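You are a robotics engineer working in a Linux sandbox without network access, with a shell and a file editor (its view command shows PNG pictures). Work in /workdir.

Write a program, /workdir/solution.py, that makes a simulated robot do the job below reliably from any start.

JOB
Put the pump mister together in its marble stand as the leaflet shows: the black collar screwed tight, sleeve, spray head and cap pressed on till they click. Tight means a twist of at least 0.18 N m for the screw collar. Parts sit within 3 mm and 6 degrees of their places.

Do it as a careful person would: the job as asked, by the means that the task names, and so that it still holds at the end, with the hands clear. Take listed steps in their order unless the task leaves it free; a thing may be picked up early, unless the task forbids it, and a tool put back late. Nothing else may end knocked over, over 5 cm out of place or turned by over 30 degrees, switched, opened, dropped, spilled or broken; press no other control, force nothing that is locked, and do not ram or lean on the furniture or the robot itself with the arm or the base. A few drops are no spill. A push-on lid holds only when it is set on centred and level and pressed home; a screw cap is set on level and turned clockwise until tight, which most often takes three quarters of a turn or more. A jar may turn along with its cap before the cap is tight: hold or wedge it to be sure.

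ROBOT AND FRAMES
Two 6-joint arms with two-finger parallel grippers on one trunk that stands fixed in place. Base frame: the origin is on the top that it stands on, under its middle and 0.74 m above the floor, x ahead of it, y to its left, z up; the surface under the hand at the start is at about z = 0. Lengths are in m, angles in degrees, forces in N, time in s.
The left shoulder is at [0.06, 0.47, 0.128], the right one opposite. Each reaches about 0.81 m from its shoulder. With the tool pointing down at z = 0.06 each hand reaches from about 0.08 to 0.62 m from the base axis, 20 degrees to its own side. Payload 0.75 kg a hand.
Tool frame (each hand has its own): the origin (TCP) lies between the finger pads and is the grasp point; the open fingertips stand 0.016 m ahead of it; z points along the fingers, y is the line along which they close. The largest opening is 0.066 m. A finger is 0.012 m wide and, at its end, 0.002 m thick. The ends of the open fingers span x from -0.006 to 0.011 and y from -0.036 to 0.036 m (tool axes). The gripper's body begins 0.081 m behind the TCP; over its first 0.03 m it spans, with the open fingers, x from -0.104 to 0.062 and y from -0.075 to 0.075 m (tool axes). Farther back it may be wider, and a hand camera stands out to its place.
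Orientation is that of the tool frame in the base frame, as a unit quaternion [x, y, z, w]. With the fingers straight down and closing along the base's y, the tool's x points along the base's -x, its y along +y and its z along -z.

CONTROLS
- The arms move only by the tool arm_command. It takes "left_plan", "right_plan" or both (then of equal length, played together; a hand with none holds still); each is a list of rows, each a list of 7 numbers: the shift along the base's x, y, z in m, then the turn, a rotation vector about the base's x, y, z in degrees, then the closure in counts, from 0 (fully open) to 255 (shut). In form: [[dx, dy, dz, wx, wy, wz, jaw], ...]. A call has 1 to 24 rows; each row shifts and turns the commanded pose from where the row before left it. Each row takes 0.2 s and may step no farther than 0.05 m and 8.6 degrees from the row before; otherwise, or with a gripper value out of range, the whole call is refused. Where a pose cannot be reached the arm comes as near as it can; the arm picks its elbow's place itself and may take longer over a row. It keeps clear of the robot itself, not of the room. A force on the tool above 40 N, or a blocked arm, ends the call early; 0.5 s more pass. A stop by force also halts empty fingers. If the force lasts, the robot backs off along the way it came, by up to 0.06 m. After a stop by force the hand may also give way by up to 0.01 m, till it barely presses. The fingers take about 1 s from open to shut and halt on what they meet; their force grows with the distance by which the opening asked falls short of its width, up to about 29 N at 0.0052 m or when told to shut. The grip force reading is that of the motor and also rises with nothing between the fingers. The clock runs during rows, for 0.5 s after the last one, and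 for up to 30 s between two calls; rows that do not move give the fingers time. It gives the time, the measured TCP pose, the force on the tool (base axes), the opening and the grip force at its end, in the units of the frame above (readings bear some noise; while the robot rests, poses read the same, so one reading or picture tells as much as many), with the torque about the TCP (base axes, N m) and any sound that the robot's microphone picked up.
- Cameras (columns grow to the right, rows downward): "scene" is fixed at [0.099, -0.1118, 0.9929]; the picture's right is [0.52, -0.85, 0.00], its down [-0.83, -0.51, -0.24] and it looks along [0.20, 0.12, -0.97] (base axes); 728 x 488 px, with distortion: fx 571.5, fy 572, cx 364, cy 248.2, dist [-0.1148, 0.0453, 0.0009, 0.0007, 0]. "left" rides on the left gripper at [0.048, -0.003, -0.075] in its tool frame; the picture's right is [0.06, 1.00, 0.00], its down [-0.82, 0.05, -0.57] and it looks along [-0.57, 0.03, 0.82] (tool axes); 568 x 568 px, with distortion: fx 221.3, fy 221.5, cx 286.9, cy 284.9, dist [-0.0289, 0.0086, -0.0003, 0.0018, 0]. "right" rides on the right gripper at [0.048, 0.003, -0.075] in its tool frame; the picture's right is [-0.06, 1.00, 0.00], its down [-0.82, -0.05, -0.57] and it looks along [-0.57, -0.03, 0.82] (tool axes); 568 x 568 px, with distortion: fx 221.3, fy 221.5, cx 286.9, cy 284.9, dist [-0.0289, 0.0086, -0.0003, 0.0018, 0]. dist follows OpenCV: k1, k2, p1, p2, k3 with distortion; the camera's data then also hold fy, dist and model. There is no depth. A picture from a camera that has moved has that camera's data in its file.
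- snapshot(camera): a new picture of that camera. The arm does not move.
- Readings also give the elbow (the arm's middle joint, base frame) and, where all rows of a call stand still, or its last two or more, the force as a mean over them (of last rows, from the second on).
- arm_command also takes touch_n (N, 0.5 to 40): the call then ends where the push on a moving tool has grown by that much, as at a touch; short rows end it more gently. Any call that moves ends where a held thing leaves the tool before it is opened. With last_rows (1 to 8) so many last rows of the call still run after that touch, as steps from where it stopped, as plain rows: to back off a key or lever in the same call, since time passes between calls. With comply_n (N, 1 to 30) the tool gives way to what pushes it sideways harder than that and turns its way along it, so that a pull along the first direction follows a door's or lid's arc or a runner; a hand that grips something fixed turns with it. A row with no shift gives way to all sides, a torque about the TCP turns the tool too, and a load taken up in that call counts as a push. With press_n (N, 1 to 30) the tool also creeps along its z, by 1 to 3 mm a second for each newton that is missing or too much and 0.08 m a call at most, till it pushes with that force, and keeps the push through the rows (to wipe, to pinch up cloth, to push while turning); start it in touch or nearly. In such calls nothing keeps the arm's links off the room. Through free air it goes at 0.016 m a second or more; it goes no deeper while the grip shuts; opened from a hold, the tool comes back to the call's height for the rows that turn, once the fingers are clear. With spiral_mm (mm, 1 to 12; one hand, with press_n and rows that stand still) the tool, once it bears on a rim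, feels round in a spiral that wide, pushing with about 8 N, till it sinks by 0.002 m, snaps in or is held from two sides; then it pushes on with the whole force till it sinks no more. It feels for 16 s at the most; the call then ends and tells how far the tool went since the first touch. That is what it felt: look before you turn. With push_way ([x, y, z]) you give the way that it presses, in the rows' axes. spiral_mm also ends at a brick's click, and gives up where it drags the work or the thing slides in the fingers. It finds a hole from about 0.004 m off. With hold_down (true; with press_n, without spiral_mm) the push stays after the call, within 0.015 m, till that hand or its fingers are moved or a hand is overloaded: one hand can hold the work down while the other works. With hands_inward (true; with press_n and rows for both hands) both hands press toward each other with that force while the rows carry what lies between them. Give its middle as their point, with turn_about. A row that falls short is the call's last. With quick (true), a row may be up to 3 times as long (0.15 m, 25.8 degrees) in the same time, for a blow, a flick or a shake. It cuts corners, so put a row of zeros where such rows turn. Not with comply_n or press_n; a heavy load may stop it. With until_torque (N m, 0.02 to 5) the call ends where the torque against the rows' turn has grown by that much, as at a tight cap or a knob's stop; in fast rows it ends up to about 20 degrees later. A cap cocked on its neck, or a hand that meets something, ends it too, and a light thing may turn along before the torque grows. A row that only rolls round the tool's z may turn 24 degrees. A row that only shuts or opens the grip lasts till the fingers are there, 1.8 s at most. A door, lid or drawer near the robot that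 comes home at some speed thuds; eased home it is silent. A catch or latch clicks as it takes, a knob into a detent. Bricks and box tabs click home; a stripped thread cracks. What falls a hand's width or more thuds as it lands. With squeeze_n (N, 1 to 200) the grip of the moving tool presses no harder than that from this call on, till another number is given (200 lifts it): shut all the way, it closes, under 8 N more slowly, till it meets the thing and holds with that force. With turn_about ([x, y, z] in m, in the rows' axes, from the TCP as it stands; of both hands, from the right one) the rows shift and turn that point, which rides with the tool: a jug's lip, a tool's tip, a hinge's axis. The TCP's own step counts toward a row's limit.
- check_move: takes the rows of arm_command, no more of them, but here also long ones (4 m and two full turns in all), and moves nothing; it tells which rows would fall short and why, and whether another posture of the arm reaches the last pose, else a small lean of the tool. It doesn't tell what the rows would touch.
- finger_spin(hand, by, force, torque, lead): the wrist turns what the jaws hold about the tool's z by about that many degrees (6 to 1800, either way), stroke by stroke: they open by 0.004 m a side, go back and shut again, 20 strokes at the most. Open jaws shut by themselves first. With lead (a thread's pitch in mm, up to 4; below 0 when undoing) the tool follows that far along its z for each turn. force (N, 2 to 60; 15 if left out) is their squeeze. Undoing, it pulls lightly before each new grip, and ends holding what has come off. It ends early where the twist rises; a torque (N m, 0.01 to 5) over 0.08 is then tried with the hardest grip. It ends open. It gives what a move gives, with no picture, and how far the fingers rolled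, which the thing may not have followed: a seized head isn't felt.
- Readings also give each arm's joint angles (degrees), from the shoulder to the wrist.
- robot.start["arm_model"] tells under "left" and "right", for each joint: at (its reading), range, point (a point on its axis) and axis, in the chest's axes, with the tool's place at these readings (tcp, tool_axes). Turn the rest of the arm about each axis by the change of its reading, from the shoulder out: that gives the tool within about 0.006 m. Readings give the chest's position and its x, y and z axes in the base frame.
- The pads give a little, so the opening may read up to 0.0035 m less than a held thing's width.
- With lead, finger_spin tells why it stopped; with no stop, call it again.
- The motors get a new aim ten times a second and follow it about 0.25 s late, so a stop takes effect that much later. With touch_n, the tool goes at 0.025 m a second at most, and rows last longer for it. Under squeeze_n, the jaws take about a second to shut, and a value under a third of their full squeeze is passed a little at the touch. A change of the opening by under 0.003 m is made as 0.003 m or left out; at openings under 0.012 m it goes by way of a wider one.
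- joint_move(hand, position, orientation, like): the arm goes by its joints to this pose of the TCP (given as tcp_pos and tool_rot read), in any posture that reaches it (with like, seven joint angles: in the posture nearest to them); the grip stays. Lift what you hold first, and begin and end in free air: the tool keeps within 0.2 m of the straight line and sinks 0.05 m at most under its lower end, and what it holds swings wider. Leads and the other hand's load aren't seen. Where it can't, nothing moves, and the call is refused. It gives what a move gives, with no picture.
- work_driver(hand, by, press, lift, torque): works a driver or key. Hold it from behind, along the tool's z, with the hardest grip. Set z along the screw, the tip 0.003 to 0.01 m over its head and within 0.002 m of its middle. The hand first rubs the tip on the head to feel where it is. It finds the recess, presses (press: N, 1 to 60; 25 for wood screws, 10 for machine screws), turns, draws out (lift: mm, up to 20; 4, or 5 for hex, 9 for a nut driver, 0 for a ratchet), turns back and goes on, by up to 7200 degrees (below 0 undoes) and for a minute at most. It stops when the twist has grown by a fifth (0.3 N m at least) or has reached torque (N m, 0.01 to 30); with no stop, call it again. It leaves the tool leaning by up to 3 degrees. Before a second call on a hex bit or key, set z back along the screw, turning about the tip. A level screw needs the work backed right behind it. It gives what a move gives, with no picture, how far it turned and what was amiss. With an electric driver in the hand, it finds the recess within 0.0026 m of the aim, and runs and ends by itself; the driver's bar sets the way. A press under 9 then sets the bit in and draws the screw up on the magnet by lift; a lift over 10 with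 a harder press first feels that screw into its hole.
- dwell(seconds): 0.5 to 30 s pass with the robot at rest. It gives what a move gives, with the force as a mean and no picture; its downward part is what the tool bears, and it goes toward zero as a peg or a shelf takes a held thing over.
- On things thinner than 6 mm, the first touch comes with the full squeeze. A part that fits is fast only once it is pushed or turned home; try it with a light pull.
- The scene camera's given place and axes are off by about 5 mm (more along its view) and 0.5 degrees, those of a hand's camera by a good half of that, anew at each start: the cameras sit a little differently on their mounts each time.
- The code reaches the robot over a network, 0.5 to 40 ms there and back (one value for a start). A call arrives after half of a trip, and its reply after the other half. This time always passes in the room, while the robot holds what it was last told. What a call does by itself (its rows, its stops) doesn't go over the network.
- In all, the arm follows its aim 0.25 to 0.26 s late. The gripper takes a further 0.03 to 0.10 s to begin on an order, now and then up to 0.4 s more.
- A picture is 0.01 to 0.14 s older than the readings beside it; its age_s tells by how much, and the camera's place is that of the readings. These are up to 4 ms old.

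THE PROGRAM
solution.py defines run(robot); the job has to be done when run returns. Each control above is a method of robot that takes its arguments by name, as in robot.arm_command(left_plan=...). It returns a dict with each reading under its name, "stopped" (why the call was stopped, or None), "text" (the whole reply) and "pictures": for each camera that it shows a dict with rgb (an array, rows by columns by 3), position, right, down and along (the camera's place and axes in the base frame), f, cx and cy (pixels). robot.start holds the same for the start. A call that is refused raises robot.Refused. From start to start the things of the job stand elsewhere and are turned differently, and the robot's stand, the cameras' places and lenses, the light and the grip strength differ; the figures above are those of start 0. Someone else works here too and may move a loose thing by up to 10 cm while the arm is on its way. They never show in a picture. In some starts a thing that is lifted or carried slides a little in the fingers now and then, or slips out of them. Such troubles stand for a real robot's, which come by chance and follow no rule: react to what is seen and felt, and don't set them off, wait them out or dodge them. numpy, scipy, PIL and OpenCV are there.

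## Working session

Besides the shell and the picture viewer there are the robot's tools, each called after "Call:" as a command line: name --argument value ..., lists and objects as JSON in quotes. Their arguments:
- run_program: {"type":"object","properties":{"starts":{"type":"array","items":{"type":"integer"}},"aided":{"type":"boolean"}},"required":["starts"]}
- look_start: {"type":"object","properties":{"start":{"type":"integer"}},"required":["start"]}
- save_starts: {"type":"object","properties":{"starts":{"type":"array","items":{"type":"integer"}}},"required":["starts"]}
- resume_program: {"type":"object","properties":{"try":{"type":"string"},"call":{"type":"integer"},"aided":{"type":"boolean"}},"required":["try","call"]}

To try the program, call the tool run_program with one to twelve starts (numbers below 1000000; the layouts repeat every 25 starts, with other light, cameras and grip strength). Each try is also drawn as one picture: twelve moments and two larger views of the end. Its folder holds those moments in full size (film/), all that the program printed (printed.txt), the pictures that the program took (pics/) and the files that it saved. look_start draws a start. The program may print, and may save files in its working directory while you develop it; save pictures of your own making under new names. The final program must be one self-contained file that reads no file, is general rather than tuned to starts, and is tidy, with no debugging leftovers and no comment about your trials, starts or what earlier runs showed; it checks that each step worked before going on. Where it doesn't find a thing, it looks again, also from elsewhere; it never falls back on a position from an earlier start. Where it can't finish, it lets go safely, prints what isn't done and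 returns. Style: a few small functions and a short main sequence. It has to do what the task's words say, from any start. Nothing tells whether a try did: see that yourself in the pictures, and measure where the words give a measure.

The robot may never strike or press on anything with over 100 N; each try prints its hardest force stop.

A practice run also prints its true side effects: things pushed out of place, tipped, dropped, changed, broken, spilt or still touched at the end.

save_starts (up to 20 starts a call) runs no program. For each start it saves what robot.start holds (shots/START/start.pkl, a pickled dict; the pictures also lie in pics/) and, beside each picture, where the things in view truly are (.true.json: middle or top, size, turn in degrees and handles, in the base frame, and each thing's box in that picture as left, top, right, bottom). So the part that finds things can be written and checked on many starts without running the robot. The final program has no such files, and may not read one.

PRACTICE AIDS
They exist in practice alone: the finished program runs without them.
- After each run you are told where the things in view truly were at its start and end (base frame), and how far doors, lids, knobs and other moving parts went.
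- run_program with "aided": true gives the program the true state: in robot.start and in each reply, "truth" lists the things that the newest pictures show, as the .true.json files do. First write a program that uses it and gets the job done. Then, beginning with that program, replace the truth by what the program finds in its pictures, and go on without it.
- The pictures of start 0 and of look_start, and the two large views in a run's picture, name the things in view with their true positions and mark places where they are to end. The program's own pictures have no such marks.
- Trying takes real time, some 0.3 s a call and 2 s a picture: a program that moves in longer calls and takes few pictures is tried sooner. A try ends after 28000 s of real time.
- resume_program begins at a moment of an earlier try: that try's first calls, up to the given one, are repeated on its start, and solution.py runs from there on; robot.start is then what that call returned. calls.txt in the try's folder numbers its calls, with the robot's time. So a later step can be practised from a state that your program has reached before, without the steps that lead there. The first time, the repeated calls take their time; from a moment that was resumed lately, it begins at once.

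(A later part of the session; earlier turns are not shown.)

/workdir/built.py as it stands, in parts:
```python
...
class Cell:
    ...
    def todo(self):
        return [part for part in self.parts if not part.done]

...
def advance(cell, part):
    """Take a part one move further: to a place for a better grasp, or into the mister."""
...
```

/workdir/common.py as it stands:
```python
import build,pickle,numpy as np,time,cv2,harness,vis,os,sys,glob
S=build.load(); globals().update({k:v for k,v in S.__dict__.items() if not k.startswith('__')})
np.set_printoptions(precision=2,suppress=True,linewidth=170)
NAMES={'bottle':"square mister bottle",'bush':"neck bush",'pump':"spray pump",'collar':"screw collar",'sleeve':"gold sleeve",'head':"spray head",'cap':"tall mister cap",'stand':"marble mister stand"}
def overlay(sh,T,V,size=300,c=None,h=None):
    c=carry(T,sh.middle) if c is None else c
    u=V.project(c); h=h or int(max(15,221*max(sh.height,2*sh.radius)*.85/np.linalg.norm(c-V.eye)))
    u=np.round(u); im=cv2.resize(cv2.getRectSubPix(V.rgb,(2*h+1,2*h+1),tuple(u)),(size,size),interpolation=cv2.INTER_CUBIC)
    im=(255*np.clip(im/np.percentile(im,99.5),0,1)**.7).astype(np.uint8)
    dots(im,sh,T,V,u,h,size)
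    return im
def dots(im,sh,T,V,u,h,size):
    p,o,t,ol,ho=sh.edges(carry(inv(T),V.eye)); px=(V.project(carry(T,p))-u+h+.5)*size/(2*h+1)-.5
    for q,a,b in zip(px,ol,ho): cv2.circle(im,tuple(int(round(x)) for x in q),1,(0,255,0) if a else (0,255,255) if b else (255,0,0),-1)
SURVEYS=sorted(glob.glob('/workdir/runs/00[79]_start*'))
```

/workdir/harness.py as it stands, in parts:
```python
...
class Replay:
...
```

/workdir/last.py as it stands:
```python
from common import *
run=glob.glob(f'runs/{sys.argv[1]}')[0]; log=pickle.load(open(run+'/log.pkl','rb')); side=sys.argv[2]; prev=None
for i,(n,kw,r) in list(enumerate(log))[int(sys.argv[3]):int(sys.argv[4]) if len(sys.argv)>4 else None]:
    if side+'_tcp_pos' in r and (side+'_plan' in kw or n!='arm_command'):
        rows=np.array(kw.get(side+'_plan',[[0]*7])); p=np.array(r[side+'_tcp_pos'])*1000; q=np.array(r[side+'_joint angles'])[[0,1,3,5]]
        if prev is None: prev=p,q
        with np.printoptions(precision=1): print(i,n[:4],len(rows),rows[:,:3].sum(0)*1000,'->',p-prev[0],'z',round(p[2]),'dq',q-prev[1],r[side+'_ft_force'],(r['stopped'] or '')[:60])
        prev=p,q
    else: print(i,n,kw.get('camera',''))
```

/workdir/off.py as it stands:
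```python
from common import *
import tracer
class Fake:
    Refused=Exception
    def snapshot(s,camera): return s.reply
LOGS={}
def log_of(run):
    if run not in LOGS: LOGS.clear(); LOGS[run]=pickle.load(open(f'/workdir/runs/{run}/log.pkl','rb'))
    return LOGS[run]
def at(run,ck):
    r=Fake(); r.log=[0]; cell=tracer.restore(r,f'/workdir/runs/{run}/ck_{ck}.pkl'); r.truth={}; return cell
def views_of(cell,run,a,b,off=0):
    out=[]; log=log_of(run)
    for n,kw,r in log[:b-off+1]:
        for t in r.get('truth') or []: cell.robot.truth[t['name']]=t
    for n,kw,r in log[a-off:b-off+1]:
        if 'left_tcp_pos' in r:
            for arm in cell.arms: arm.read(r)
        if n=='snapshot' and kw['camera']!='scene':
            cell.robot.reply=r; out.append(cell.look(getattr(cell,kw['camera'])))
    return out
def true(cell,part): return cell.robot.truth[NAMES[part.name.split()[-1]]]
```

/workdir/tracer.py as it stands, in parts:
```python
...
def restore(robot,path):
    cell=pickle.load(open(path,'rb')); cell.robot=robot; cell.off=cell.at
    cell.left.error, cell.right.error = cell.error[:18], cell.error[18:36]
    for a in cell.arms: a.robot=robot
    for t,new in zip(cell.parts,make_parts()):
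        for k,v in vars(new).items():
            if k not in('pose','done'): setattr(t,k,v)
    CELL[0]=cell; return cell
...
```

```bash
cd /workdir; for s in 0 ; do echo "--- $s"; grep -v '^     ' runs/029_start$s/dev.txt | cut -c1-200; done; echo; echo --- 1;  grep -v '^     ' runs/029_start1/dev.txt | cut -c1-200 | tail -n +8
```

```text
--- 0
36 seen False 0.15 anchor 0.00 None | T [207, 105, 56] foot 12 tilt 0
36 found, tour 1 stand [340.06 -60.32] 0.1
36 == advance bottle clock 28.6
    plan left pitch 20 goal
46 grasp share 0.66 moved [ 0.17 -1.7   0.01] hold err [-0.2   0.    0.29] gap 42.9 grip 28.6
53 measured 0.63 anchor 0.52 [ 1.07 -0.22  0.32] d [ 0.06 -1.65 -4.54] [-2.21 -0.2  -0.13] bottle off [ 1.57 -2.1  25.04] lean [-0.16  2.37] F 0.9 gap 42.9 | T [342, -59, 93] foot 49 tilt 2
60 lowered bottle off [ 0.22 -1.58 19.98] lean [-0.34  0.58] F 10.1 gap 42.9 steps 7 free max -1.8
61 SPIRAL 3 bottle off [-0.25 -2.22 -0.12] lean [-0.51  0.91] F -0.1 gap 42.9 it sank and bears again, or is held from two sides; the comm [[-0.0007, -0.0003, -0.0198]]
65 lowered bottle off [ 0.01 -2.34 -0.33] lean [-0.37  0.57] F 9.6 gap 42.9 steps 4 free max -0.9
69 seen True 0.66 anchor 0.72 [ 0.35 -0.62  0.38] | T [341, -60, 69] foot 25 tilt 0
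69 == advance neck bush clock 68.7
    plan left pitch 20 goal
80 grasp share 0.90 moved [ 0.83 -1.11  0.01] hold err [ 0.18 -0.    0.38] gap 21.4 grip 28.7
84 measured 0.69 anchor 0.57 [ 0.03  0.5  -0.54] d [-0.61  0.64 -0.05] [0.84 0.48 0.  ] neck bush off [-0.99  1.96 16.89] lean [ 0.58 -1.68] F 3.4 gap 21.4 | T [339, -58, 128] foot 120 tilt 2
97 lowered neck bush off [-0.29 -0.35  0.57] lean [-0.37  0.79] F 9.3 gap 21.4 steps 13 free max 6.9
101 seen True 0.81 anchor 0.59 [-0.27  0.06 -1.37] | T [340, -59, 111] foot 103 tilt 0
101 == advance pump clock 116.2
    plan left pitch 30 goal
111 grasp share 0.80 moved [ 0.09 -0.21  0.01] hold err [0.5  0.   0.21] gap 4.5 grip 28.7
116 measured 0.45 anchor 0.72 [ 0.61  0.48 -0.17] d [ 0.96 -1.77 -0.09] [-1.1  -0.7  -0.04] pump off [ 0.64 -0.34 88.02] lean [-0.47  0.61] F 3.8 gap 4.8 | T [340, -59, 178] foot 126 tilt 0
146 lowered pump off [ 0.82 -0.88  0.53] lean [-0.45  0.82] F 9.7 gap 4.8 steps 30 free max 6.8
150 seen True 0.75 anchor 0.64 [0.07 0.75 0.28] | T [341, -59, 91] foot 39 tilt 0
150 == advance collar clock 160.4
150 TROUBLE neither hand can take up the collar where it is | last fit 0.75 choose 0.75
Looking again, because neither hand can take up the collar where it is.
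201 found, tour 2 stand [340.06 -60.32] 0.1
201 == advance collar clock 265.3
    plan right pitch 0 goal
211 grasp share 0.85 moved [-0.48  0.31  0.01] hold err [ 0.17 -0.    0.4 ] gap 27.5 grip 29.5
217 measured 0.70 anchor 0.70 [0.02 0.08 0.03] d [0.53 0.19 0.31] [-0.8   0.53 -0.01] collar off [-0.51  1.32 51.5 ] lean [0.62 0.8 ] F 1.3 gap 27.5 | T [340, -58, 165] foot 150 tilt 0
235 lowered collar off [0.33 0.78 8.05] lean [-0.15 -0.41] F 13.5 gap 27.5 steps 18 free max 3.9
255 tight 0.37 turned 1087 collar off [-0.74 -1.62 -2.11] lean [ 0.09 -1.2 ] F -0.9 gap 27.5
259 seen True 0.76 anchor 0.57 [ 0.07  0.11 -0.37] | T [340, -60, 114] foot 100 tilt 0
259 == advance sleeve clock 415.5
    plan right pitch 10 goal
272 grasp share 0.68 moved [-0.68  0.41  0.07] hold err [-0.    0.    1.38] gap 33.3 grip 29.6
280 measured 0.77 anchor 0.77 [0.15 0.02 0.1 ] d [ 0.02 -0.63  0.81] [ 0.19 -0.14  0.04] sleeve off [ 0.25 -1.27 54.7 ] lean [-0.27 -0.13] F 3.5 gap 33.3 | T [341, -61, 169] foot 151 tilt 0
297 lowered sleeve off [0.72 1.74 2.04] lean [-0.37 -0.43] F 13.5 gap 33.3 steps 17 free max 8.0
305 pressed sleeve off [ 1.12  1.92 -2.92] lean [-0.6  -0.96] F 25.9 gap 33.3 CLICK
309 seen True 0.69 anchor 0.58 [ 0.13 -0.48  0.79] | T [341, -60, 115] foot 97 tilt 0
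309 == advance spray head clock 476.4
    plan right pitch 0 goal
318 grasp share 0.88 moved [-0.53  0.11  0.  ] hold err [-0.12 -0.    0.13] gap 14.1 grip 29.2
324 measured 0.70 anchor 0.64 [ 0.03 -0.25 -0.15] d [ 0.48 -0.1   0.25] [ 0.58 -0.34  0.02] spray head off [-0.67  0.01 18.09] lean [-0.03 -0.2 ] F 3.2 gap 14.1 | T [340, -60, 161] foot 153 tilt 1
336 lowered spray head off [ 0.13  0.66 -0.53] lean [-0.23 -0.31] F 18.0 gap 14.1 CLICK steps 12 free max 7.8
336 pressed spray head off [ 0.13  0.66 -0.53] lean [-0.23 -0.31] F 18.0 gap 14.1 CLICK
340 seen True 0.87 anchor 0.65 [-0.67  0.06  0.31] | T [340, -59, 142] foot 134 tilt 1
340 == advance cap clock 512.5
    plan right pitch 0 goal
349 grasp share 0.96 moved [ 0.19  0.8  -0.03] hold err [-0.41  0.   -0.05] gap 39.0 grip 29.0
354 measured 0.90 anchor 0.61 [ 0.05 -0.02  0.  ] d [-0.03 -0.23 -0.5 ] [ 0.07 -0.02  0.01] cap off [-0.34 -0.61 58.  ] lean [0.07 0.42] F 4.7 gap 39.0 | T [340, -60, 188] foot 159 tilt 1
375 lowered cap off [0.09 0.84 0.69] lean [-0.45 -0.78] F 11.8 gap 39.0 steps 21 free max 4.8
376 pressed cap off [ 0.16  0.78 -0.01] lean [-0.55 -0.84] F 13.8 gap 39.0 CLICK
380 seen True 0.95 anchor 0.63 [-0.23 -0.22 -0.51] | T [340, -60, 130] foot 101 tilt 0
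Not done: nothing
calls 383 real 638

--- 1
67 seen True 0.71 anchor 0.68 [-0.3  -0.02  1.53] | T [340, -60, 69] foot 25 tilt 0
67 == advance neck bush clock 107.1
    plan left pitch 30 stopover [237.78  23.28  12.  ] up 1
78 grasp share 0.83 moved [-0.01 -1.01  0.01] hold err [0.72 0.   0.15] gap 21.3 grip 32.6
89 lowered neck bush off [-105.26   79.02  -91.48] lean [-0.1   0.35] F 10.1 gap 21.3 steps 5 free max 3.5
92 set down [237.26  22.66  21.97]
92 == advance neck bush clock 115.7
    plan left pitch 20 goal
102 grasp share 0.90 moved [0.44 0.86 0.  ] hold err [-0.95 -0.    0.38] gap 21.3 grip 32.8
109 measured 0.74 anchor 0.61 [ 0.1   0.23 -0.18] d [0.23 0.8  0.24] [ 1.23  0.73 -0.02] neck bush off [-0.18  1.95 13.53] lean [ 0.81 -1.59] F 2.2 gap 21.3 | T [340, -58, 124] foot 116 tilt 1
120 lowered neck bush off [ 0.08 -1.45  0.79] lean [-0.56  0.8 ] F 10.2 gap 21.3 steps 11 free max 5.0
124 seen True 0.85 anchor 0.67 [ 0.05 -0.03  0.41] | T [340, -60, 111] foot 103 tilt 0
124 == advance pump clock 156.9
    plan left pitch 30 goal
134 grasp share 0.82 moved [-0.16 -0.13  0.01] hold err [0.   0.   0.08] gap 4.6 grip 33.1
138 measured 0.43 anchor 0.77 [ 0.12  0.33 -0.48] d [ 2.13 -2.32 -0.68] [-1.62 -1.1  -0.16] pump off [ 4.22 -1.17 88.32] lean [-1.06  1.16] F 4.2 gap 4.6 | T [343, -59, 180] foot 128 tilt 1
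170 lowered pump off [ 1.04 -3.32 -0.98] lean [-0.39  0.69] F 11.8 gap 4.6 steps 32 free max 4.4
174 seen True 0.67 anchor 0.65 [-0.46  0.1  -0.03] | T [340, -61, 91] foot 39 tilt 0
174 == advance collar clock 197.0
174 TROUBLE neither hand can take up the collar where it is | last fit 0.66 choose 0.67
Looking again, because neither hand can take up the collar where it is.
225 found, tour 2 stand [342.85 -56.58] 0.2
225 == advance collar clock 303.7
    plan right pitch 0 goal
235 grasp share 0.86 moved [-0.94 -0.03  0.01] hold err [-0.97 -0.    0.73] gap 27.3 grip 33.5
240 measured 0.69 anchor 0.64 [-0.27  0.13 -0.02] d [-1.14  0.58  0.48] [-0.31  0.17  0.02] collar off [-2.14  1.94 52.02] lean [0.3  0.72] F 2.3 gap 27.3 | T [338, -59, 167] foot 152 tilt 0
255 lowered collar off [0.41 1.19 7.72] lean [-0.4  -0.61] F 9.9 gap 27.3 steps 15 free max 3.0
275 tight 0.42 turned 1087 collar off [ 2.39 -1.17 -4.34] lean [-0.3  -0.66] F -0.5 gap 27.5
279 seen True 0.81 anchor 0.60 [-0.08  0.36 -0.87] | T [340, -60, 114] foot 100 tilt 0
279 == advance sleeve clock 449.1
    plan right pitch 0 goal
288 grasp share 0.70 moved [-0.21  0.15  0.04] hold err [-0.6   0.    0.68] gap 32.4 grip 32.8
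295 measured 0.69 anchor 0.65 [-0.06  0.01 -0.01] d [-1.36  0.16  0.39] [ 0.05  0.   -0.05] sleeve off [-1.42  0.   54.37] lean [-0.15  0.09] F 0.8 gap 32.4 | T [339, -60, 168] foot 151 tilt 0
304 lowered sleeve off [ 0.35  0.16 26.81] lean [-0.04 -0.13] F 9.0 gap 32.4 steps 9 free max 3.0
305 SPIRAL 3 sleeve off [1.18 1.12 2.07] lean [-0.14 -0.44] F 5.0 gap 32.4  it sank and bears again, or is held from two sides; the com [[0.001, 0.0008, -0.0244]]
307 lowered sleeve off [1.25 1.4  2.08] lean [-0.29 -0.65] F 10.6 gap 32.4 steps 2 free max 0
315 pressed sleeve off [0.85 2.01 0.95] lean [-0.77 -1.43] F 27.1 gap 32.4 CLICK
319 seen True 0.70 anchor 0.71 [0.3  0.21 1.04] | T [341, -60, 115] foot 97 tilt 0
319 == advance spray head clock 501.3
    plan right pitch 0 goal
321 TROUBLE the right arm was stopped in row 7 (right hand): the force on the tool passed its limit at 47 N (the readings are from after the stop); the commanded pose is now the measured one | last fi
Looking again, because the right arm was stopped in row 7 (right hand): the force on the tool passed its limit at 47 N (the readings are from after the stop); the commanded pose is now the measured on
372 found, tour 3 stand [342.85 -56.58] 0.2
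372 == advance spray head clock 547.2
    plan right pitch 0 goal
383 grasp share 0.83 moved [-0.69  0.01  0.  ] hold err [-1.16  0.   -0.12] gap 13.8 grip 32.4
389 measured 0.40 anchor 0.65 [3.02 2.16 2.33] d [ 0.35  0.34 -0.47] [ 5.58 -3.15  0.  ] spray head off [-1.35  0.56 13.39] lean [-2.83 -5.22] F -0.9 gap 13.8 | T [337, -60, 156] foot 148 tilt 2
392 lowered spray head off [0.78 0.07 7.7 ] lean [-0.69 -1.62] F 8.5 gap 13.8 steps 3 free max 0
393 SPIRAL 3 spray head off [ 1.52 -0.74  1.42] lean [-0.77 -1.95] F 6.3 gap 13.5 None [[0.0008, -0.0007, -0.0062]]
403 pressed spray head off [ 1.11  0.06 -3.21] lean [-0.93 -2.58] F 27.1 gap 13.5 CLICK
407 seen True 0.59 anchor 0.67 [-0.2  -0.57 -4.01] | T [339, -61, 147] foot 135 tilt 39
407 == advance cap clock 640.8
    plan right pitch 20 goal
417 grasp share 0.86 moved [ 0.09 -0.16 -0.01] hold err [ 1.28 -0.   -0.06] gap 38.6 grip 32.6
418 HEARD pop
422 TROUBLE the cap does not sit in the hand as it should | last fit 0.32 choose 0.32
Looking again, because the cap does not sit in the hand as it should.
434 lowered cap off [  36.81 -199.29  -88.54] lean [-0.39 -0.36] F 15.7 gap 38.3 steps 5 free max 2.5
437 set down [ 379.76 -255.7    40.3 ]
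486 found, tour 4 stand [342.85 -56.58] 0.2
486 == advance cap clock 723.3
    plan right pitch 0 goal
495 grasp share 0.94 moved [ 0.15  0.15 -0.01] hold err [-0.71  0.    0.17] gap 37.8 grip 33.1
501 measured 0.61 anchor 0.65 [2.67 2.49 2.41] d [2.11 3.75 0.45] [ 2.63 -1.46  0.02] cap off [ 0.93  3.37 57.82] lean [-1.32 -2.43] F 3.5 gap 37.8 | T [338, -60, 187] foot 158 tilt 0
521 lowered cap off [-0.1   0.62  1.75] lean [-0.31 -0.44] F 9.6 gap 37.8 steps 20 free max 3.3
528 pressed cap off [0.22 0.58 0.84] lean [-0.84 -1.14] F 19.9 gap 37.8 CLICK
532 seen True 0.94 anchor 0.60 [-0.29 -0.47  0.91] | T [337, -63, 130] foot 101 tilt 0
Not done: nothing
calls 535 real 854
```

```bash
cd /workdir; python3 last.py 029_start1 right 314 324; python3 last.py 029_start1 right 388 420; ls runs/029_start1; grep -v '^     ' runs/029_start11/dev.txt | cut -c1-180 | grep -v '^Looking' | sed -n '30,75p'
```

```text
314 arm_ 2 [ 0.1 -0.5 -3. ] -> [0. 0. 0.] z 120 dq [0. 0. 0. 0.] [-6.4, -7.6, 22.9] 
315 arm_ 2 [ 0.1 -0.5 -3. ] -> [-0.3 -0.2 -1. ] z 119 dq [ 0.   0.   0.2 -0.1] [-5.3, -4.7, 27.1] 
316 arm_ 5 [0.1 0.2 8. ] -> [-0.2  0.2 -0.2] z 119 dq [0.1 0.  0.  0. ] [3.4, 4.6, 4.5] stopped in row 2 (right hand): the force on the tool changed
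317 arm_ 3 [0. 0. 0.] -> [ 0.2  0.1 -0.6] z 118 dq [ 0.   0.   0.1 -0.3] [3.3, 5.2, 2.3] 
318 arm_ 9 [-0.1  0.2 44.9] -> [-0.3 -0.8 39.1] z 158 dq [ 0.  -0.2 -7.   7.9] [-1.4, -2.8, -3.5] 
319 snapshot right
320 arm_command 
321 arm_ 9 [-125.6   29.   -84.8] -> [-71.9   8.5   1.2] z 159 dq [ 8.8 -9.5 15.2 -8.9] [0.7, -5.9, -1.9] stopped in row 7 (right hand): the force on the tool passed 
322 arm_command 
323 arm_ 3 [0. 0. 0.] -> [ 1.  -0.6  0.4] z 159 dq [-0.1  0.  -0.1  0.1] [3.5, -0.5, 2.4] 
388 arm_ 3 [ 0.2 -1.2 -2. ] -> [0. 0. 0.] z 169 dq [0. 0. 0. 0.] [-1.2, -1.7, -0.9] 
389 snapshot right
390 arm_ 9 [ 1.3  0.3 -3.7] -> [ 1.3 -1.8 -2.8] z 166 dq [-0.1  2.  -2.8  3.2] [-7.1, -10.1, -3.9] 
391 arm_ 7 [ 0.2  2.1 -3.7] -> [ 1.1  1.1 -2.8] z 163 dq [ 0.   1.9 -2.5  2.1] [-7.1, -10.8, -1.8] 
392 arm_ 5 [-0.2  1.4 -3.6] -> [0.4 1.8 0.2] z 163 dq [ 0.   0.8 -1.4  0.9] [0.1, 0.8, 8.5] 
393 arm_ 3 [0. 0. 0.] -> [ 0.8 -1.  -6.3] z 157 dq [-0.2 -0.6  2.1 -1.9] [-5.3, -5.8, 6.3] 
394 arm_ 3 [ 0.1  0.1 -3. ] -> [ 0.1  2.4 -0.2] z 157 dq [ 0.2  0.   0.  -0.6] [2.9, 7.5, 15.2] 
395 arm_ 3 [ 0.5 -2.1 -3. ] -> [-0.2 -0.4  0. ] z 157 dq [ 0.  -0.8  1.3 -1.2] [4.2, 9.0, 19.3] 
396 arm_ 2 [ 0.  -1.5 -3. ] -> [ 0.1 -0.2 -0.2] z 157 dq [0.  0.1 0.  0.1] [0.2, 2.7, 15.9] 
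397 arm_ 2 [-0.  -1.4 -3. ] -> [-0.1 -0.4  0. ] z 157 dq [ 0.  -0.1  0.1  0. ] [3.2, 10.2, 20.3] 
398 arm_ 2 [ 0.  -1.1 -3. ] -> [-0.2 -0.3  0.1] z 157 dq [0.  0.  0.  0.1] [-1.3, 2.3, 18.8] 
399 arm_ 2 [ 0.1 -0.9 -3. ] -> [ 0.1 -0.5 -0.6] z 156 dq [-0.1  0.   0.1  0. ] [2.9, 8.6, 23.4] 
400 arm_ 2 [ 0.1 -0.6 -3. ] -> [-0.3 -0.5 -2. ] z 154 dq [ 0.   0.1  0.3 -0.2] [3.1, 9.9, 28.0] 
401 arm_ 2 [ 0.3 -0.2 -3. ] -> [ 0.1  0.2 -0.2] z 154 dq [-0.1  0.   0.1 -0.1] [-1.3, 0.5, 23.8] 
402 arm_ 2 [ 0.4 -0.5 -3. ] -> [ 0.1 -0.1 -0.1] z 154 dq [0. 0. 0. 0.] [0.1, 3.7, 27.2] 
403 arm_ 2 [ 0.2 -0.3 -3. ] -> [-0.1  0.3 -1.5] z 152 dq [0.  0.1 0.  0. ] [-3.2, 0.2, 27.1] 
404 arm_ 6 [0.  0.1 8. ] -> [-0.1  1.3 -0.3] z 152 dq [ 0.1  0.   0.  -0.4] [6.2, 9.3, 4.6] stopped in row 1 (right hand): the force on the tool changed
405 arm_ 3 [0. 0. 0.] -> [-0.1 -0.1 -0.2] z 152 dq [0.  0.  0.1 0. ] [2.6, 4.4, 1.7] 
406 arm_ 8 [-0.3  0.6 28.5] -> [-0.3 -0.6 32.2] z 184 dq [ 0.   0.9 -7.8  7. ] [-5.6, -7.8, -3.2] 
407 snapshot right
408 arm_command 
409 arm_ 10 [125.9  22.9 -91.3] -> [125.5  22.2 -92.6] z 91 dq [-11.5   5.9   8.6 -36. ] [-0.9, -0.5, 1.9] 
410 snapshot right
411 arm_ 5 [ -1.7   2.6 -22.9] -> [ -0.7   2.  -20.8] z 71 dq [ 0.2  0.7  2.8 -3.8] [1.2, 0.7, 2.8] 
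412 arm_ 5 [  1.5  -1.4 -10. ] -> [ 0.1 -0.2 -8.8] z 62 dq [ 0.   0.3  1.2 -1.5] [0.4, 0.4, 3.2] 
413 arm_ 4 [ 0.1 -0.  -7.9] -> [-0.6 -0.4 -9.8] z 52 dq [ 0.   0.4  1.1 -1.3] [-2.7, -1.8, 1.7] 
414 arm_ 2 [ 0.5  0.3 -3.1] -> [ 0.  -0.2 -3.2] z 49 dq [ 0.   0.4  0.  -0.3] [-0.8, -1.1, 2.5] 
415 arm_ 2 [ 0.5  0.5 -2. ] -> [ 0.5  0.2 -2.2] z 47 dq [-0.1  0.2  0.  -0.1] [-2.5, -3.2, 1.5] 
416 arm_ 2 [-0.7  1.1 -0.7] -> [ 0.2  0.2 -1.8] z 45 dq [ 0.   0.2  0.  -0.1] [-3.8, -4.8, 1.8] 
417 arm_ 3 [0. 0. 0.] -> [1.1 1.1 0.4] z 45 dq [ 0.   0.   0.  -0.5] [-4.1, -2.8, 2.7] 
418 arm_ 9 [ 3.   0.9 67.8] -> [ 2.6  0.7 49.6] z 95 dq [ 0.  -1.  -7.9  9.2] [1.4, 1.6, -4.1] 
419 arm_ 14 [-133.3  -29.9  113.4] -> [-128.2  -26.   124. ] z 219 dq [ 10.8 -27.6  22.5   2.4] [7.0, 8.1, 1.7] 
calls.txt
ck_124.pkl
ck_174.pkl
ck_178.pkl
ck_225.pkl
ck_279.pkl
ck_319.pkl
ck_325.pkl
ck_36.pkl
ck_372.pkl
ck_407.pkl
ck_439.pkl
ck_486.pkl
ck_67.pkl
ck_92.pkl
dev.txt
film
film.png
log.pkl
pics
printed.txt
solution.py
v052_m.png
v067_s.png
v109_m.png
v124_s.png
v138_m.png
v174_s.png
v174_t.png
v240_m.png
v279_s.png
v295_m.png
v319_s.png
v321_t.png
v389_m.png
v407_s.png
v422_t.png
v501_m.png
v532_s.png
196 set down [232.55   1.59  27.  ]
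196 == advance collar clock 305.1
    plan right pitch 0 goal
206 grasp share 0.84 moved [-0.41 -0.07  0.  ] hold err [-0.18  0.    0.32] gap 28.2 grip 33.4
213 measured 0.78 anchor 0.67 [-0.28 -0.13 -0.21] d [ 0.42 -0.62  0.04] [-0.69  0.4   0.01] collar off [ 0.96 -0.53 52.99] lean [0.51 0.7 ] F 1.1 gap 28.2 | T [342, -59, 167] foot 
228 lowered collar off [0.14 0.63 7.12] lean [-0.43 -0.89] F 14.3 gap 28.2 steps 15 free max 6.7
248 tight 0.37 turned 1097 collar off [-2.49  0.72 -6.35] lean [ 0.11 -0.94] F -1.1 gap 27.4
252 seen True 0.73 anchor 0.60 [-0.17  0.   -0.13] | T [340, -60, 114] foot 100 tilt 0
252 == advance sleeve clock 419.0
    plan right pitch 0 goal
263 grasp share 0.66 moved [-0.76 -0.45  0.02] hold err [-1.21  0.    0.59] gap 33.2 grip 33.2
269 measured 0.63 anchor 0.74 [0.21 0.25 0.22] d [ 1.25 -0.24  0.86] [ 0.26 -0.1   0.03] sleeve off [ 1.09 -0.77 55.93] lean [-0.13 -0.06] F 3.5 gap 33.2 | T [341, -60, 170] foot 1
289 lowered sleeve off [0.63 0.67 1.81] lean [-0.38 -0.32] F 10.8 gap 33.2 steps 20 free max 3.3
297 pressed sleeve off [ 0.81  1.35 -2.54] lean [-0.76 -1.06] F 26.6 gap 33.2 CLICK
301 seen True 0.65 anchor 0.59 [-0.03 -0.48 -0.  ] | T [340, -59, 115] foot 97 tilt 0
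301 == advance spray head clock 478.6
    plan right pitch -135 stopover [ 304.52 -178.58   19.2 ] up 0
314 grasp share 0.78 moved [1.47 1.47 0.  ] hold err [ 0.32 -0.   -0.11] gap 13.5 grip 32.6
323 lowered spray head off [ -33.53 -118.07 -114.28] lean [57.29  0.4 ] F 9.4 gap 13.5 steps 4 free max 2.1
326 set down [ 312.56 -176.58   19.2 ]
326 == advance spray head clock 528.6
    plan right pitch 90 stopover [238.56  -4.07  19.2 ] up 0
337 grasp share 0.67 moved [-2.52 -1.25 -0.01] hold err [-0.25 -0.    0.67] gap 13.8 grip 32.9
349 lowered spray head off [ -99.1    55.08 -114.86] lean [-40.51  40.52] F 16.0 gap 13.8 steps 5 free max 1.4
352 set down [232.88   1.7   19.2 ]
352 == advance spray head clock 572.1
    plan right pitch 60 goal
362 grasp share 0.80 moved [ 2.49 -0.85  0.  ] hold err [-0.58  0.    1.13] gap 13.8 grip 33.2
369 measured 0.81 anchor 0.61 [-0.24 -0.78  0.26] d [-0.46  0.17  0.05] [ 0.22  0.61 -0.05] spray head off [-0.58 -0.2  16.64] lean [ 0.53 -0.34] F 2.6 gap 13.8 | T [343, -62, 159]
373 lowered spray head off [-0.19  0.36  7.69] lean [ 0.49 -0.54] F 9.0 gap 13.8 steps 4 free max 2.9
374 SPIRAL 3 spray head off [-0.    1.28  7.74] lean [ 0.4  -0.97] F 12.3 gap 13.8 None [[-0.0001, 0.0002, 0.0]]
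382 measured 0.80 anchor 0.63 [-0.45 -1.08  0.44] d [-0.27  0.28  0.21] [ 0.25  0.57 -0.03] spray head off [-0.59  0.49 17.3 ] lean [ 0.57 -0.22] F 2.6 gap 13.8 | T [344, -61, 160]
386 lowered spray head off [-0.24  0.29  7.93] lean [ 0.33 -0.53] F 9.0 gap 13.8 steps 4 free max 2.7
387 SPIRAL 5 spray head off [ 2.33 -2.4   8.52] lean [ 0.36 -1.8 ] F 9.4 gap 13.8 None [[0.0026, -0.0033, 0.0004]]
398 measured 0.82 anchor 0.65 [ 0.01 -0.41  0.21] d [0.41 0.05 0.  ] [-0.3  -0.5  -0.01] spray head off [ 0.51 -0.17 18.06] lean [-0.59  0.22] F 2.7 gap 13.8 | T [344, -62, 161] fo
402 lowered spray head off [0.35 0.52 7.93] lean [ 0.31 -1.  ] F 10.5 gap 13.8 steps 4 free max -0.1
403 SPIRAL 7 spray head off [ 1.92 -1.48  7.94] lean [ 0.28 -1.89] F 11.1 gap 13.8 None [[0.0016, -0.0021, 0.0]]
405 TROUBLE the spray head does not go into its place | last fit 0.79 choose 0.82
415 lowered spray head off [ -99.01   54.37 -115.35] lean [-40.54  40.48] F 9.6 gap 13.8 steps 4 free max 2.2
418 set down [233.17   0.79  19.2 ]
468 found, tour 2 stand [337.75 -58.62] -0.0
468 == advance spray head clock 751.6
    plan right pitch 60 goal
478 grasp share 0.81 moved [ 1.16 -0.08  0.01] hold err [ 0.5  -0.    0.65] gap 13.9 grip 32.7
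485 measured 0.81 anchor 0.66 [ 0.08 -0.23  0.59] d [-0.07  0.48  0.57] [-0.11 -0.1  -0.02] spray head off [ 1.22  0.31 14.21] lean [0.03 0.  ] F 2.2 gap 13.8 | T [344, -62, 157] f
488 lowered spray head off [0.49 0.24 8.35] lean [ 0.32 -0.51] F 8.5 gap 13.8 steps 3 free max 0
```

View /workdir/runs/029_start1/film.png

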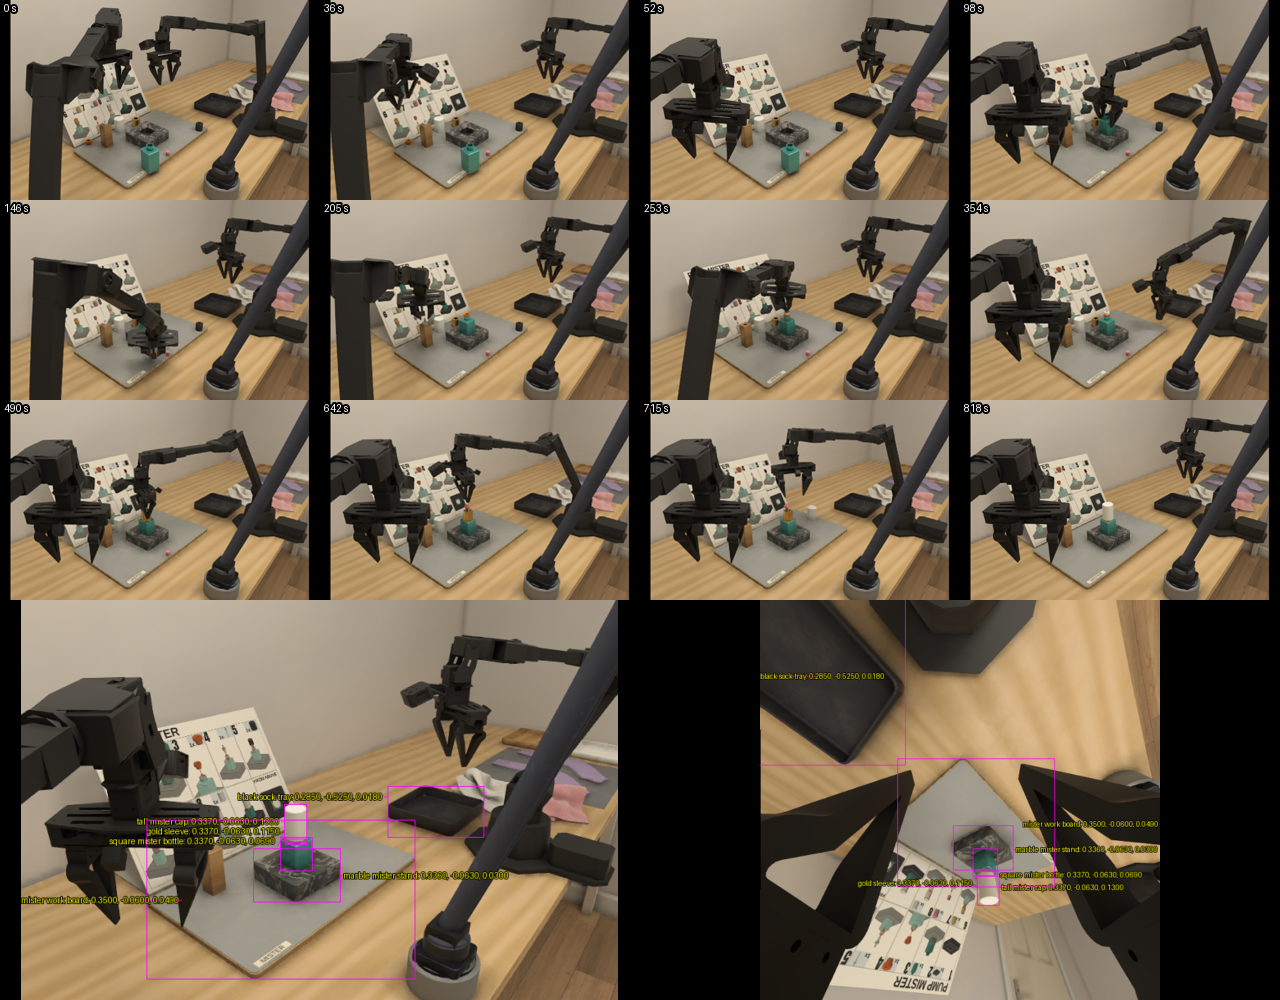

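```bash
cd /workdir; cat vis.py; python3 - <<'EOF'
import cv2,numpy as np
ims=[cv2.imread(f'/workdir/runs/{f}.png') for f in ('029_start1/v389_m','029_start1/v407_s','029_start11/v369_m','029_start1/v138_m')]
cv2.imwrite('/workdir/v/a.png',np.hstack(ims))
EOF
for s in 3 14 16; do echo "--- $s"; grep -E 'plan|TROUBLE|SPIRAL|HEARD|measured' runs/029_start$s/dev.txt | cut -c1-200; done
```

```text
import numpy as np, cv2, pickle
from scipy.spatial.transform import Rotation as Rot
class Cam:
    def __init__(s,p):
        s.rgb=p['rgb']; s.f=np.array([p['f'],p.get('fy',p['f'])]); s.c=np.array([p['cx'],p['cy']]); s.k=np.array(p.get('dist',np.zeros(5)))
        M=np.c_[p['right'],p['down'],p['along']]
        s.R=Rot.from_matrix(M).as_matrix(); s.t=np.array(p['position'],float)
    def proj(s,P,R=None,t=None):
        R=s.R if R is None else R; t=s.t if t is None else t
        q=(np.asarray(P)-t)@R
        z=np.maximum(q[...,2],1e-4)
        x=q[...,0]/z; y=q[...,1]/z
        r2=np.minimum(x*x+y*y,4.0); k=s.k
        g=1+k[0]*r2+k[1]*r2*r2+k[4]*r2**3
        return np.stack([x*g+2*k[2]*x*y+k[3]*(r2+2*x*x), y*g+k[2]*(r2+2*y*y)+2*k[3]*x*y],-1)*s.f+s.c
    def ray(s,uv):
        K=np.array([[s.f[0],0,s.c[0]],[0,s.f[1],s.c[1]],[0,0,1]])
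        n=cv2.undistortPointsIter(np.asarray(uv,float).reshape(-1,1,2),K,s.k,None,None,(3,20,1e-8)).reshape(-1,2)
        d=np.c_[n,np.ones(len(n))]@s.R.T
        return d/np.linalg.norm(d,axis=1,keepdims=True)
    def onz(s,uv,z):
        d=s.ray(uv); return s.t+d*((z-s.t[2])/d[:,2])[:,None]
def rect(cx,cy,sx,sy,z,n=60):
    c=np.array([[-1,-1],[1,-1],[1,1],[-1,1],[-1,-1]])*[sx/2,sy/2]+[cx,cy]
    P=np.concatenate([np.linspace(c[i],c[i+1],n) for i in range(4)])
    return np.c_[P,np.full(len(P),z)]
def circ(cx,cy,r,z,n=48):
    a=np.linspace(0,2*np.pi,n); return np.c_[cx+r*np.cos(a),cy+r*np.sin(a),np.full(n,z)]
def pics(run):
    log=pickle.load(open(run+'/log.pkl','rb')); out=[]; last=None
    for i,(n,kw,r) in enumerate(log):
        if 'left_tcp_pos' in r: last=r
        for c,p in (r.get('pictures') or {}).items(): out.append((i,c,p,last))
    return out
def draw(im,cam,P,col=(255,0,0),sc=1):
    uv=cam.proj(P); z=((P-cam.t)@cam.R)[:,2]
    for (u,v),zz in zip(uv,z):
        if zz>0.01 and abs(u)<3000 and abs(v)<3000: cv2.circle(im,(int(round((u+.5)*sc-.5)),int(round((v+.5)*sc-.5))),1 if sc>1 else 0,col,-1)
def sheet(ims,out,cols=3):
    h=max(i.shape[0] for i in ims); w=max(i.shape[1] for i in ims)
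    W=np.zeros((h*((len(ims)+cols-1)//cols),w*min(cols,len(ims)),3),np.uint8)
    for k,i in enumerate(ims): W[(k//cols)*h:(k//cols)*h+i.shape[0],(k%cols)*w:(k%cols)*w+i.shape[1]]=i
    cv2.imwrite(out,W[...,::-1])
--- 3
    plan right pitch -90 stopover [261.18  45.42  33.9 ] up 0
    plan right pitch -60 goal
73 measured 0.69 anchor 0.58 [ 0.45 -1.43  0.15] d [-0.18  0.52  1.09] [-0.19  0.51  0.14] bottle off [-0.36  0.57 33.47] lean [0.62 0.2 ] F 2.5 gap 42.8 | T [339, -60, 101] foot 57 tilt 0
    plan right pitch 37 goal
109 measured 0.74 anchor 0.66 [ 0.11 -0.14 -0.08] d [ 0.15 -0.65  0.74] [-0.67  0.66 -0.04] neck bush off [ 0.61 -0.93 18.13] lean [0.91 0.82] F 2.7 gap 21.1 | T [341, -60, 129] foot 120 tilt 2
    plan right pitch 37 goal
139 measured 0.42 anchor 0.72 [ 0.54 -0.44  0.09] d [ 1.39 -0.59 -0.15] [ 0.2  -0.21  0.06] pump off [ 1.31 -0.51 89.33] lean [-0.4  -0.54] F -1.3 gap 4.8 | T [342, -59, 180] foot 127 tilt 2
    plan right pitch 53 stopover [ 374.32 -261.47   12.  ] up 1
    plan right pitch 0 goal
212 measured 0.84 anchor 0.65 [-0.57 -0.35 -0.44] d [ 0.51 -1.38 -0.06] [-1.73  1.   -0.01] collar off [ 1.4  -2.17 52.47] lean [0.78 1.87] F -0.2 gap 27.4 | T [342, -61, 167] foot 152 tilt 0
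    plan right pitch 0 goal
267 measured 0.61 anchor 0.76 [-0.15 -0.28 -0.2 ] d [1.75 0.25 0.64] [ 0.04 -0.05  0.06] sleeve off [ 2.62  0.06 55.64] lean [0.11 0.48] F 2.8 gap 32.9 | T [343, -59, 170] foot 152 tilt 1
    plan right pitch 0 goal
313 measured 0.71 anchor 0.67 [-0.51 -0.48 -0.44] d [-0.05 -1.67  0.06] [-4.32  2.48  0.06] spray head off [ 0.33 -2.4  18.1 ] lean [2.62 4.89] F 4.2 gap 13.6 | T [341, -61, 161] foot 153 tilt 1
    plan right pitch 0 goal
340 measured 0.89 anchor 0.57 [ 0.26 -0.27 -0.06] d [ 0.89 -1.67 -0.29] [-0.08  0.04  0.02] cap off [ 1.31 -1.91 56.96] lean [-0.03  0.18] F 2.7 gap 37.9 | T [341, -61, 187] foot 158 tilt 0
--- 14
    plan left pitch -10 goal
50 measured 0.70 anchor 0.57 [0.02 1.31 0.62] d [ 1.25  0.56 -1.62] [-1.45 -0.06 -0.17] bottle off [ 0.16  0.6  30.59] lean [0.14 1.03] F 0.2 gap 42.8 | T [340, -59, 97] foot 53 tilt 1
    plan left pitch 20 goal
88 measured 0.72 anchor 0.60 [ 0.65 -0.11  0.46] d [ 0.79 -0.15  1.19] [ 1.21  0.45 -0.01] neck bush off [ 0.34  0.68 18.2 ] lean [ 0.76 -1.5 ] F 3.8 gap 21.1 | T [341, -59, 128] foot 120 tilt 1
    plan left pitch 30 goal
111 measured 0.46 anchor 0.76 [ 0.    0.57 -1.1 ] d [ 1.62 -0.59 -3.87] [-0.48 -0.68 -0.46] pump off [ 1.77  0.28 85.71] lean [-0.79  0.61] F 4.9 gap 4.8 | T [341, -59, 178] foot 126 tilt 1
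147 TROUBLE neither hand can take up the collar where it is | last fit 0.69 choose 0.69
    plan right pitch 0 goal
212 measured 0.72 anchor 0.56 [-1.08  0.36 -0.21] d [-1.62  1.05  0.11] [-1.15  0.72  0.04] collar off [-1.8   1.06 52.23] lean [0.74 1.07] F 3.7 gap 27.5 | T [339, -59, 166] foot 151 tilt 0
    plan right pitch 10 goal
272 measured 0.74 anchor 0.74 [-0.33 -0.51 -0.58] d [-1.51  0.08  0.97] [ 0.    0.06 -0.1 ] sleeve off [-1.47 -0.64 54.37] lean [0.1  0.26] F 3.8 gap 33.2 | T [339, -61, 169] foot 151 tilt 0
    plan right pitch 10 goal
315 measured 0.66 anchor 0.66 [-0.82 -0.95 -1.19] d [-1.11 -0.5  -2.99] [-3.76  2.14 -0.01] spray head off [-1.57 -0.62 14.15] lean [2.48 3.99] F -1.1 gap 13.8 | T [338, -61, 159] foot 151 tilt 3
    plan right pitch 10 goal
351 measured 0.77 anchor 0.61 [-0.89 -0.97 -1.28] d [-2.25 -0.45 -1.19] [ 0.19  0.05 -0.15] cap off [-1.96 -0.36 57.63] lean [-0.1  -0.38] F 3.2 gap 38.4 | T [338, -60, 188] foot 160 tilt 0
--- 16
    plan left pitch 20 goal
51 measured 0.67 anchor 0.56 [ 0.01  0.32 -0.41] d [0.99 1.01 1.26] [ 0.06 -0.16 -0.21] bottle off [ 0.11  1.22 33.73] lean [ 0.15 -0.38] F 1.5 gap 42.8 | T [340, -60, 102] foot 58 tilt 0
    plan left pitch 20 goal
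86 measured 0.75 anchor 0.56 [-0.25  0.2  -0.45] d [-0.16  0.36  0.32] [1.24 0.74 0.01] neck bush off [-1.    0.92 17.62] lean [ 0.91 -1.86] F -0.5 gap 21.1 | T [339, -59, 129] foot 120 tilt 2
    plan left pitch 30 goal
111 measured 0.48 anchor 0.70 [ 0.28  0.49 -0.55] d [ 1.55 -0.53  0.22] [-0.27 -0.47 -0.28] pump off [ 1.86 -0.59 88.02] lean [-0.4  -0.01] F 4.7 gap 4.4 | T [341, -60, 179] foot 127 tilt 0
146 TROUBLE neither hand can take up the collar where it is | last fit 0.79 choose 0.79
    plan right pitch 0 goal
213 measured 0.68 anchor 0.63 [0.03 0.11 0.04] d [-0.25  0.34  0.34] [-0.96  0.65 -0.01] collar off [-0.61 -0.27 49.17] lean [0.87 1.13] F 3.0 gap 27.9 | T [339, -61, 164] foot 149 tilt 0
    plan right pitch 0 goal
270 measured 0.59 anchor 0.66 [-0.25 -0.25 -0.24] d [-0.46 -0.52  0.44] [-0.    0.11 -0.01] sleeve off [-0.7  -0.35 53.32] lean [0.53 0.24] F 2.8 gap 33.0 | T [340, -60, 168] foot 150 tilt 1
    plan right pitch 60 goal
320 measured 0.60 anchor 0.56 [-0.51 -0.82 -1.53] d [ 0.39 -0.38 -2.89] [-1.46 -1.77  0.02] spray head off [ 0.37 -1.24 15.34] lean [-1.8   1.44] F 1.5 gap 13.9 | T [343, -62, 158] foot 150 tilt 0
    plan right pitch 0 goal
347 measured 0.82 anchor 0.64 [-0.76 -0.79 -0.75] d [-0.53  0.41 -0.38] [-0.01  0.19 -0.01] cap off [-1.41  1.34 57.58] lean [0.43 0.26] F 2.2 gap 38.8 | T [339, -58, 188] foot 159 tilt 1
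```

View /workdir/v/a.png

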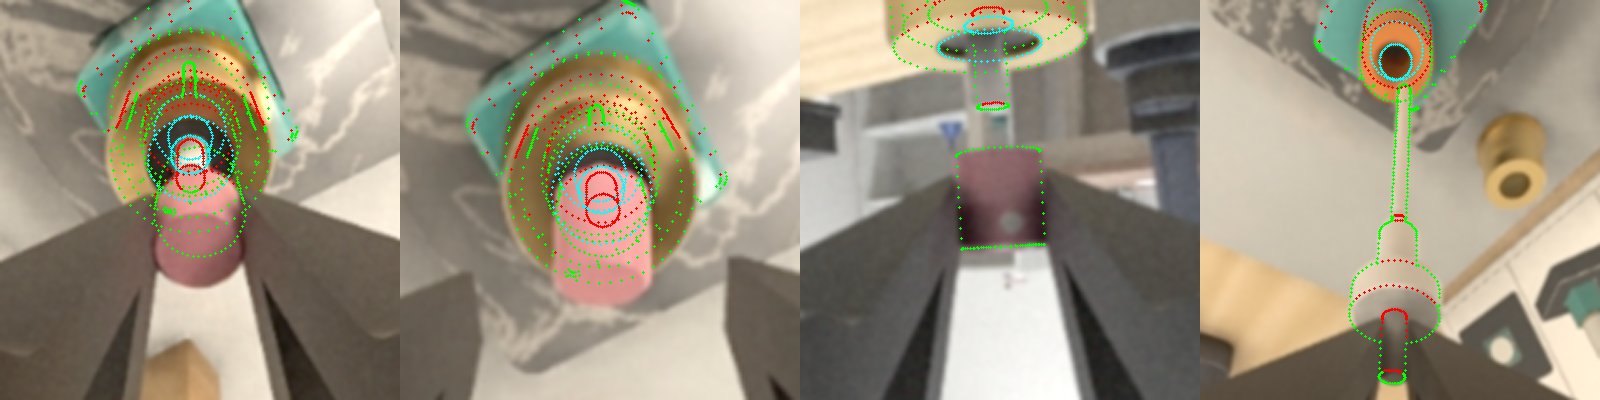

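```bash
cd /workdir; mkdir -p ms; cat > dump.py <<'EOF'
from off import *
import io,contextlib
orig=S.measure_hold
def spy(cell,arm):
    r=cell.robot; i=r.i+1
    for a in cell.arms: a.reply={k:v for k,v in a.reply.items() if k!='pictures'}
    pickle.dump((cell,arm.side,r.all[i][2]),open(f'/workdir/ms/{RUN}_{i}.pkl','wb')); orig(cell,arm)
S.measure_hold=spy
for RUN in sys.argv[1:]:
    r=harness.Replay(f'/workdir/runs/{RUN}')
    cks=[int(l.split()[0]) for l in open(f'/workdir/runs/{RUN}/dev.txt') if '== advance' in l]
    for ck in cks[:14]:
        r.i=ck; cell=tracer.restore(r,f'/workdir/runs/{RUN}/ck_{ck}.pkl'); cell.stand.shape=S.STAND
        try: S.advance(cell,cell.todo()[0])
        except (S.Trouble,harness.Done) as e: print(RUN,ck,str(e)[:60])
EOF
time python3 dump.py 029_start0 029_start1 029_start3 029_start11 029_start14 029_start16; ls ms | wc -l
```

```text
029_start0 150 neither hand can take up the collar where it is
029_start1 174 neither hand can take up the collar where it is
029_start1 319 the right arm was stopped in row 7 (right hand): the force o
029_start1 407 the cap does not sit in the hand as it should
029_start11 352 the spray head does not go into its place
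029_start11 468 the spray head does not go into its place
029_start11 584 the spray head does not go into its place
029_start11 698 the spray head did not click
029_start11 795 the spray head does not go into its place
029_start14 147 neither hand can take up the collar where it is
029_start16 146 neither hand can take up the collar where it is
55
real	1m21.473s
user	1m20.852s
sys	0m0.513s
```

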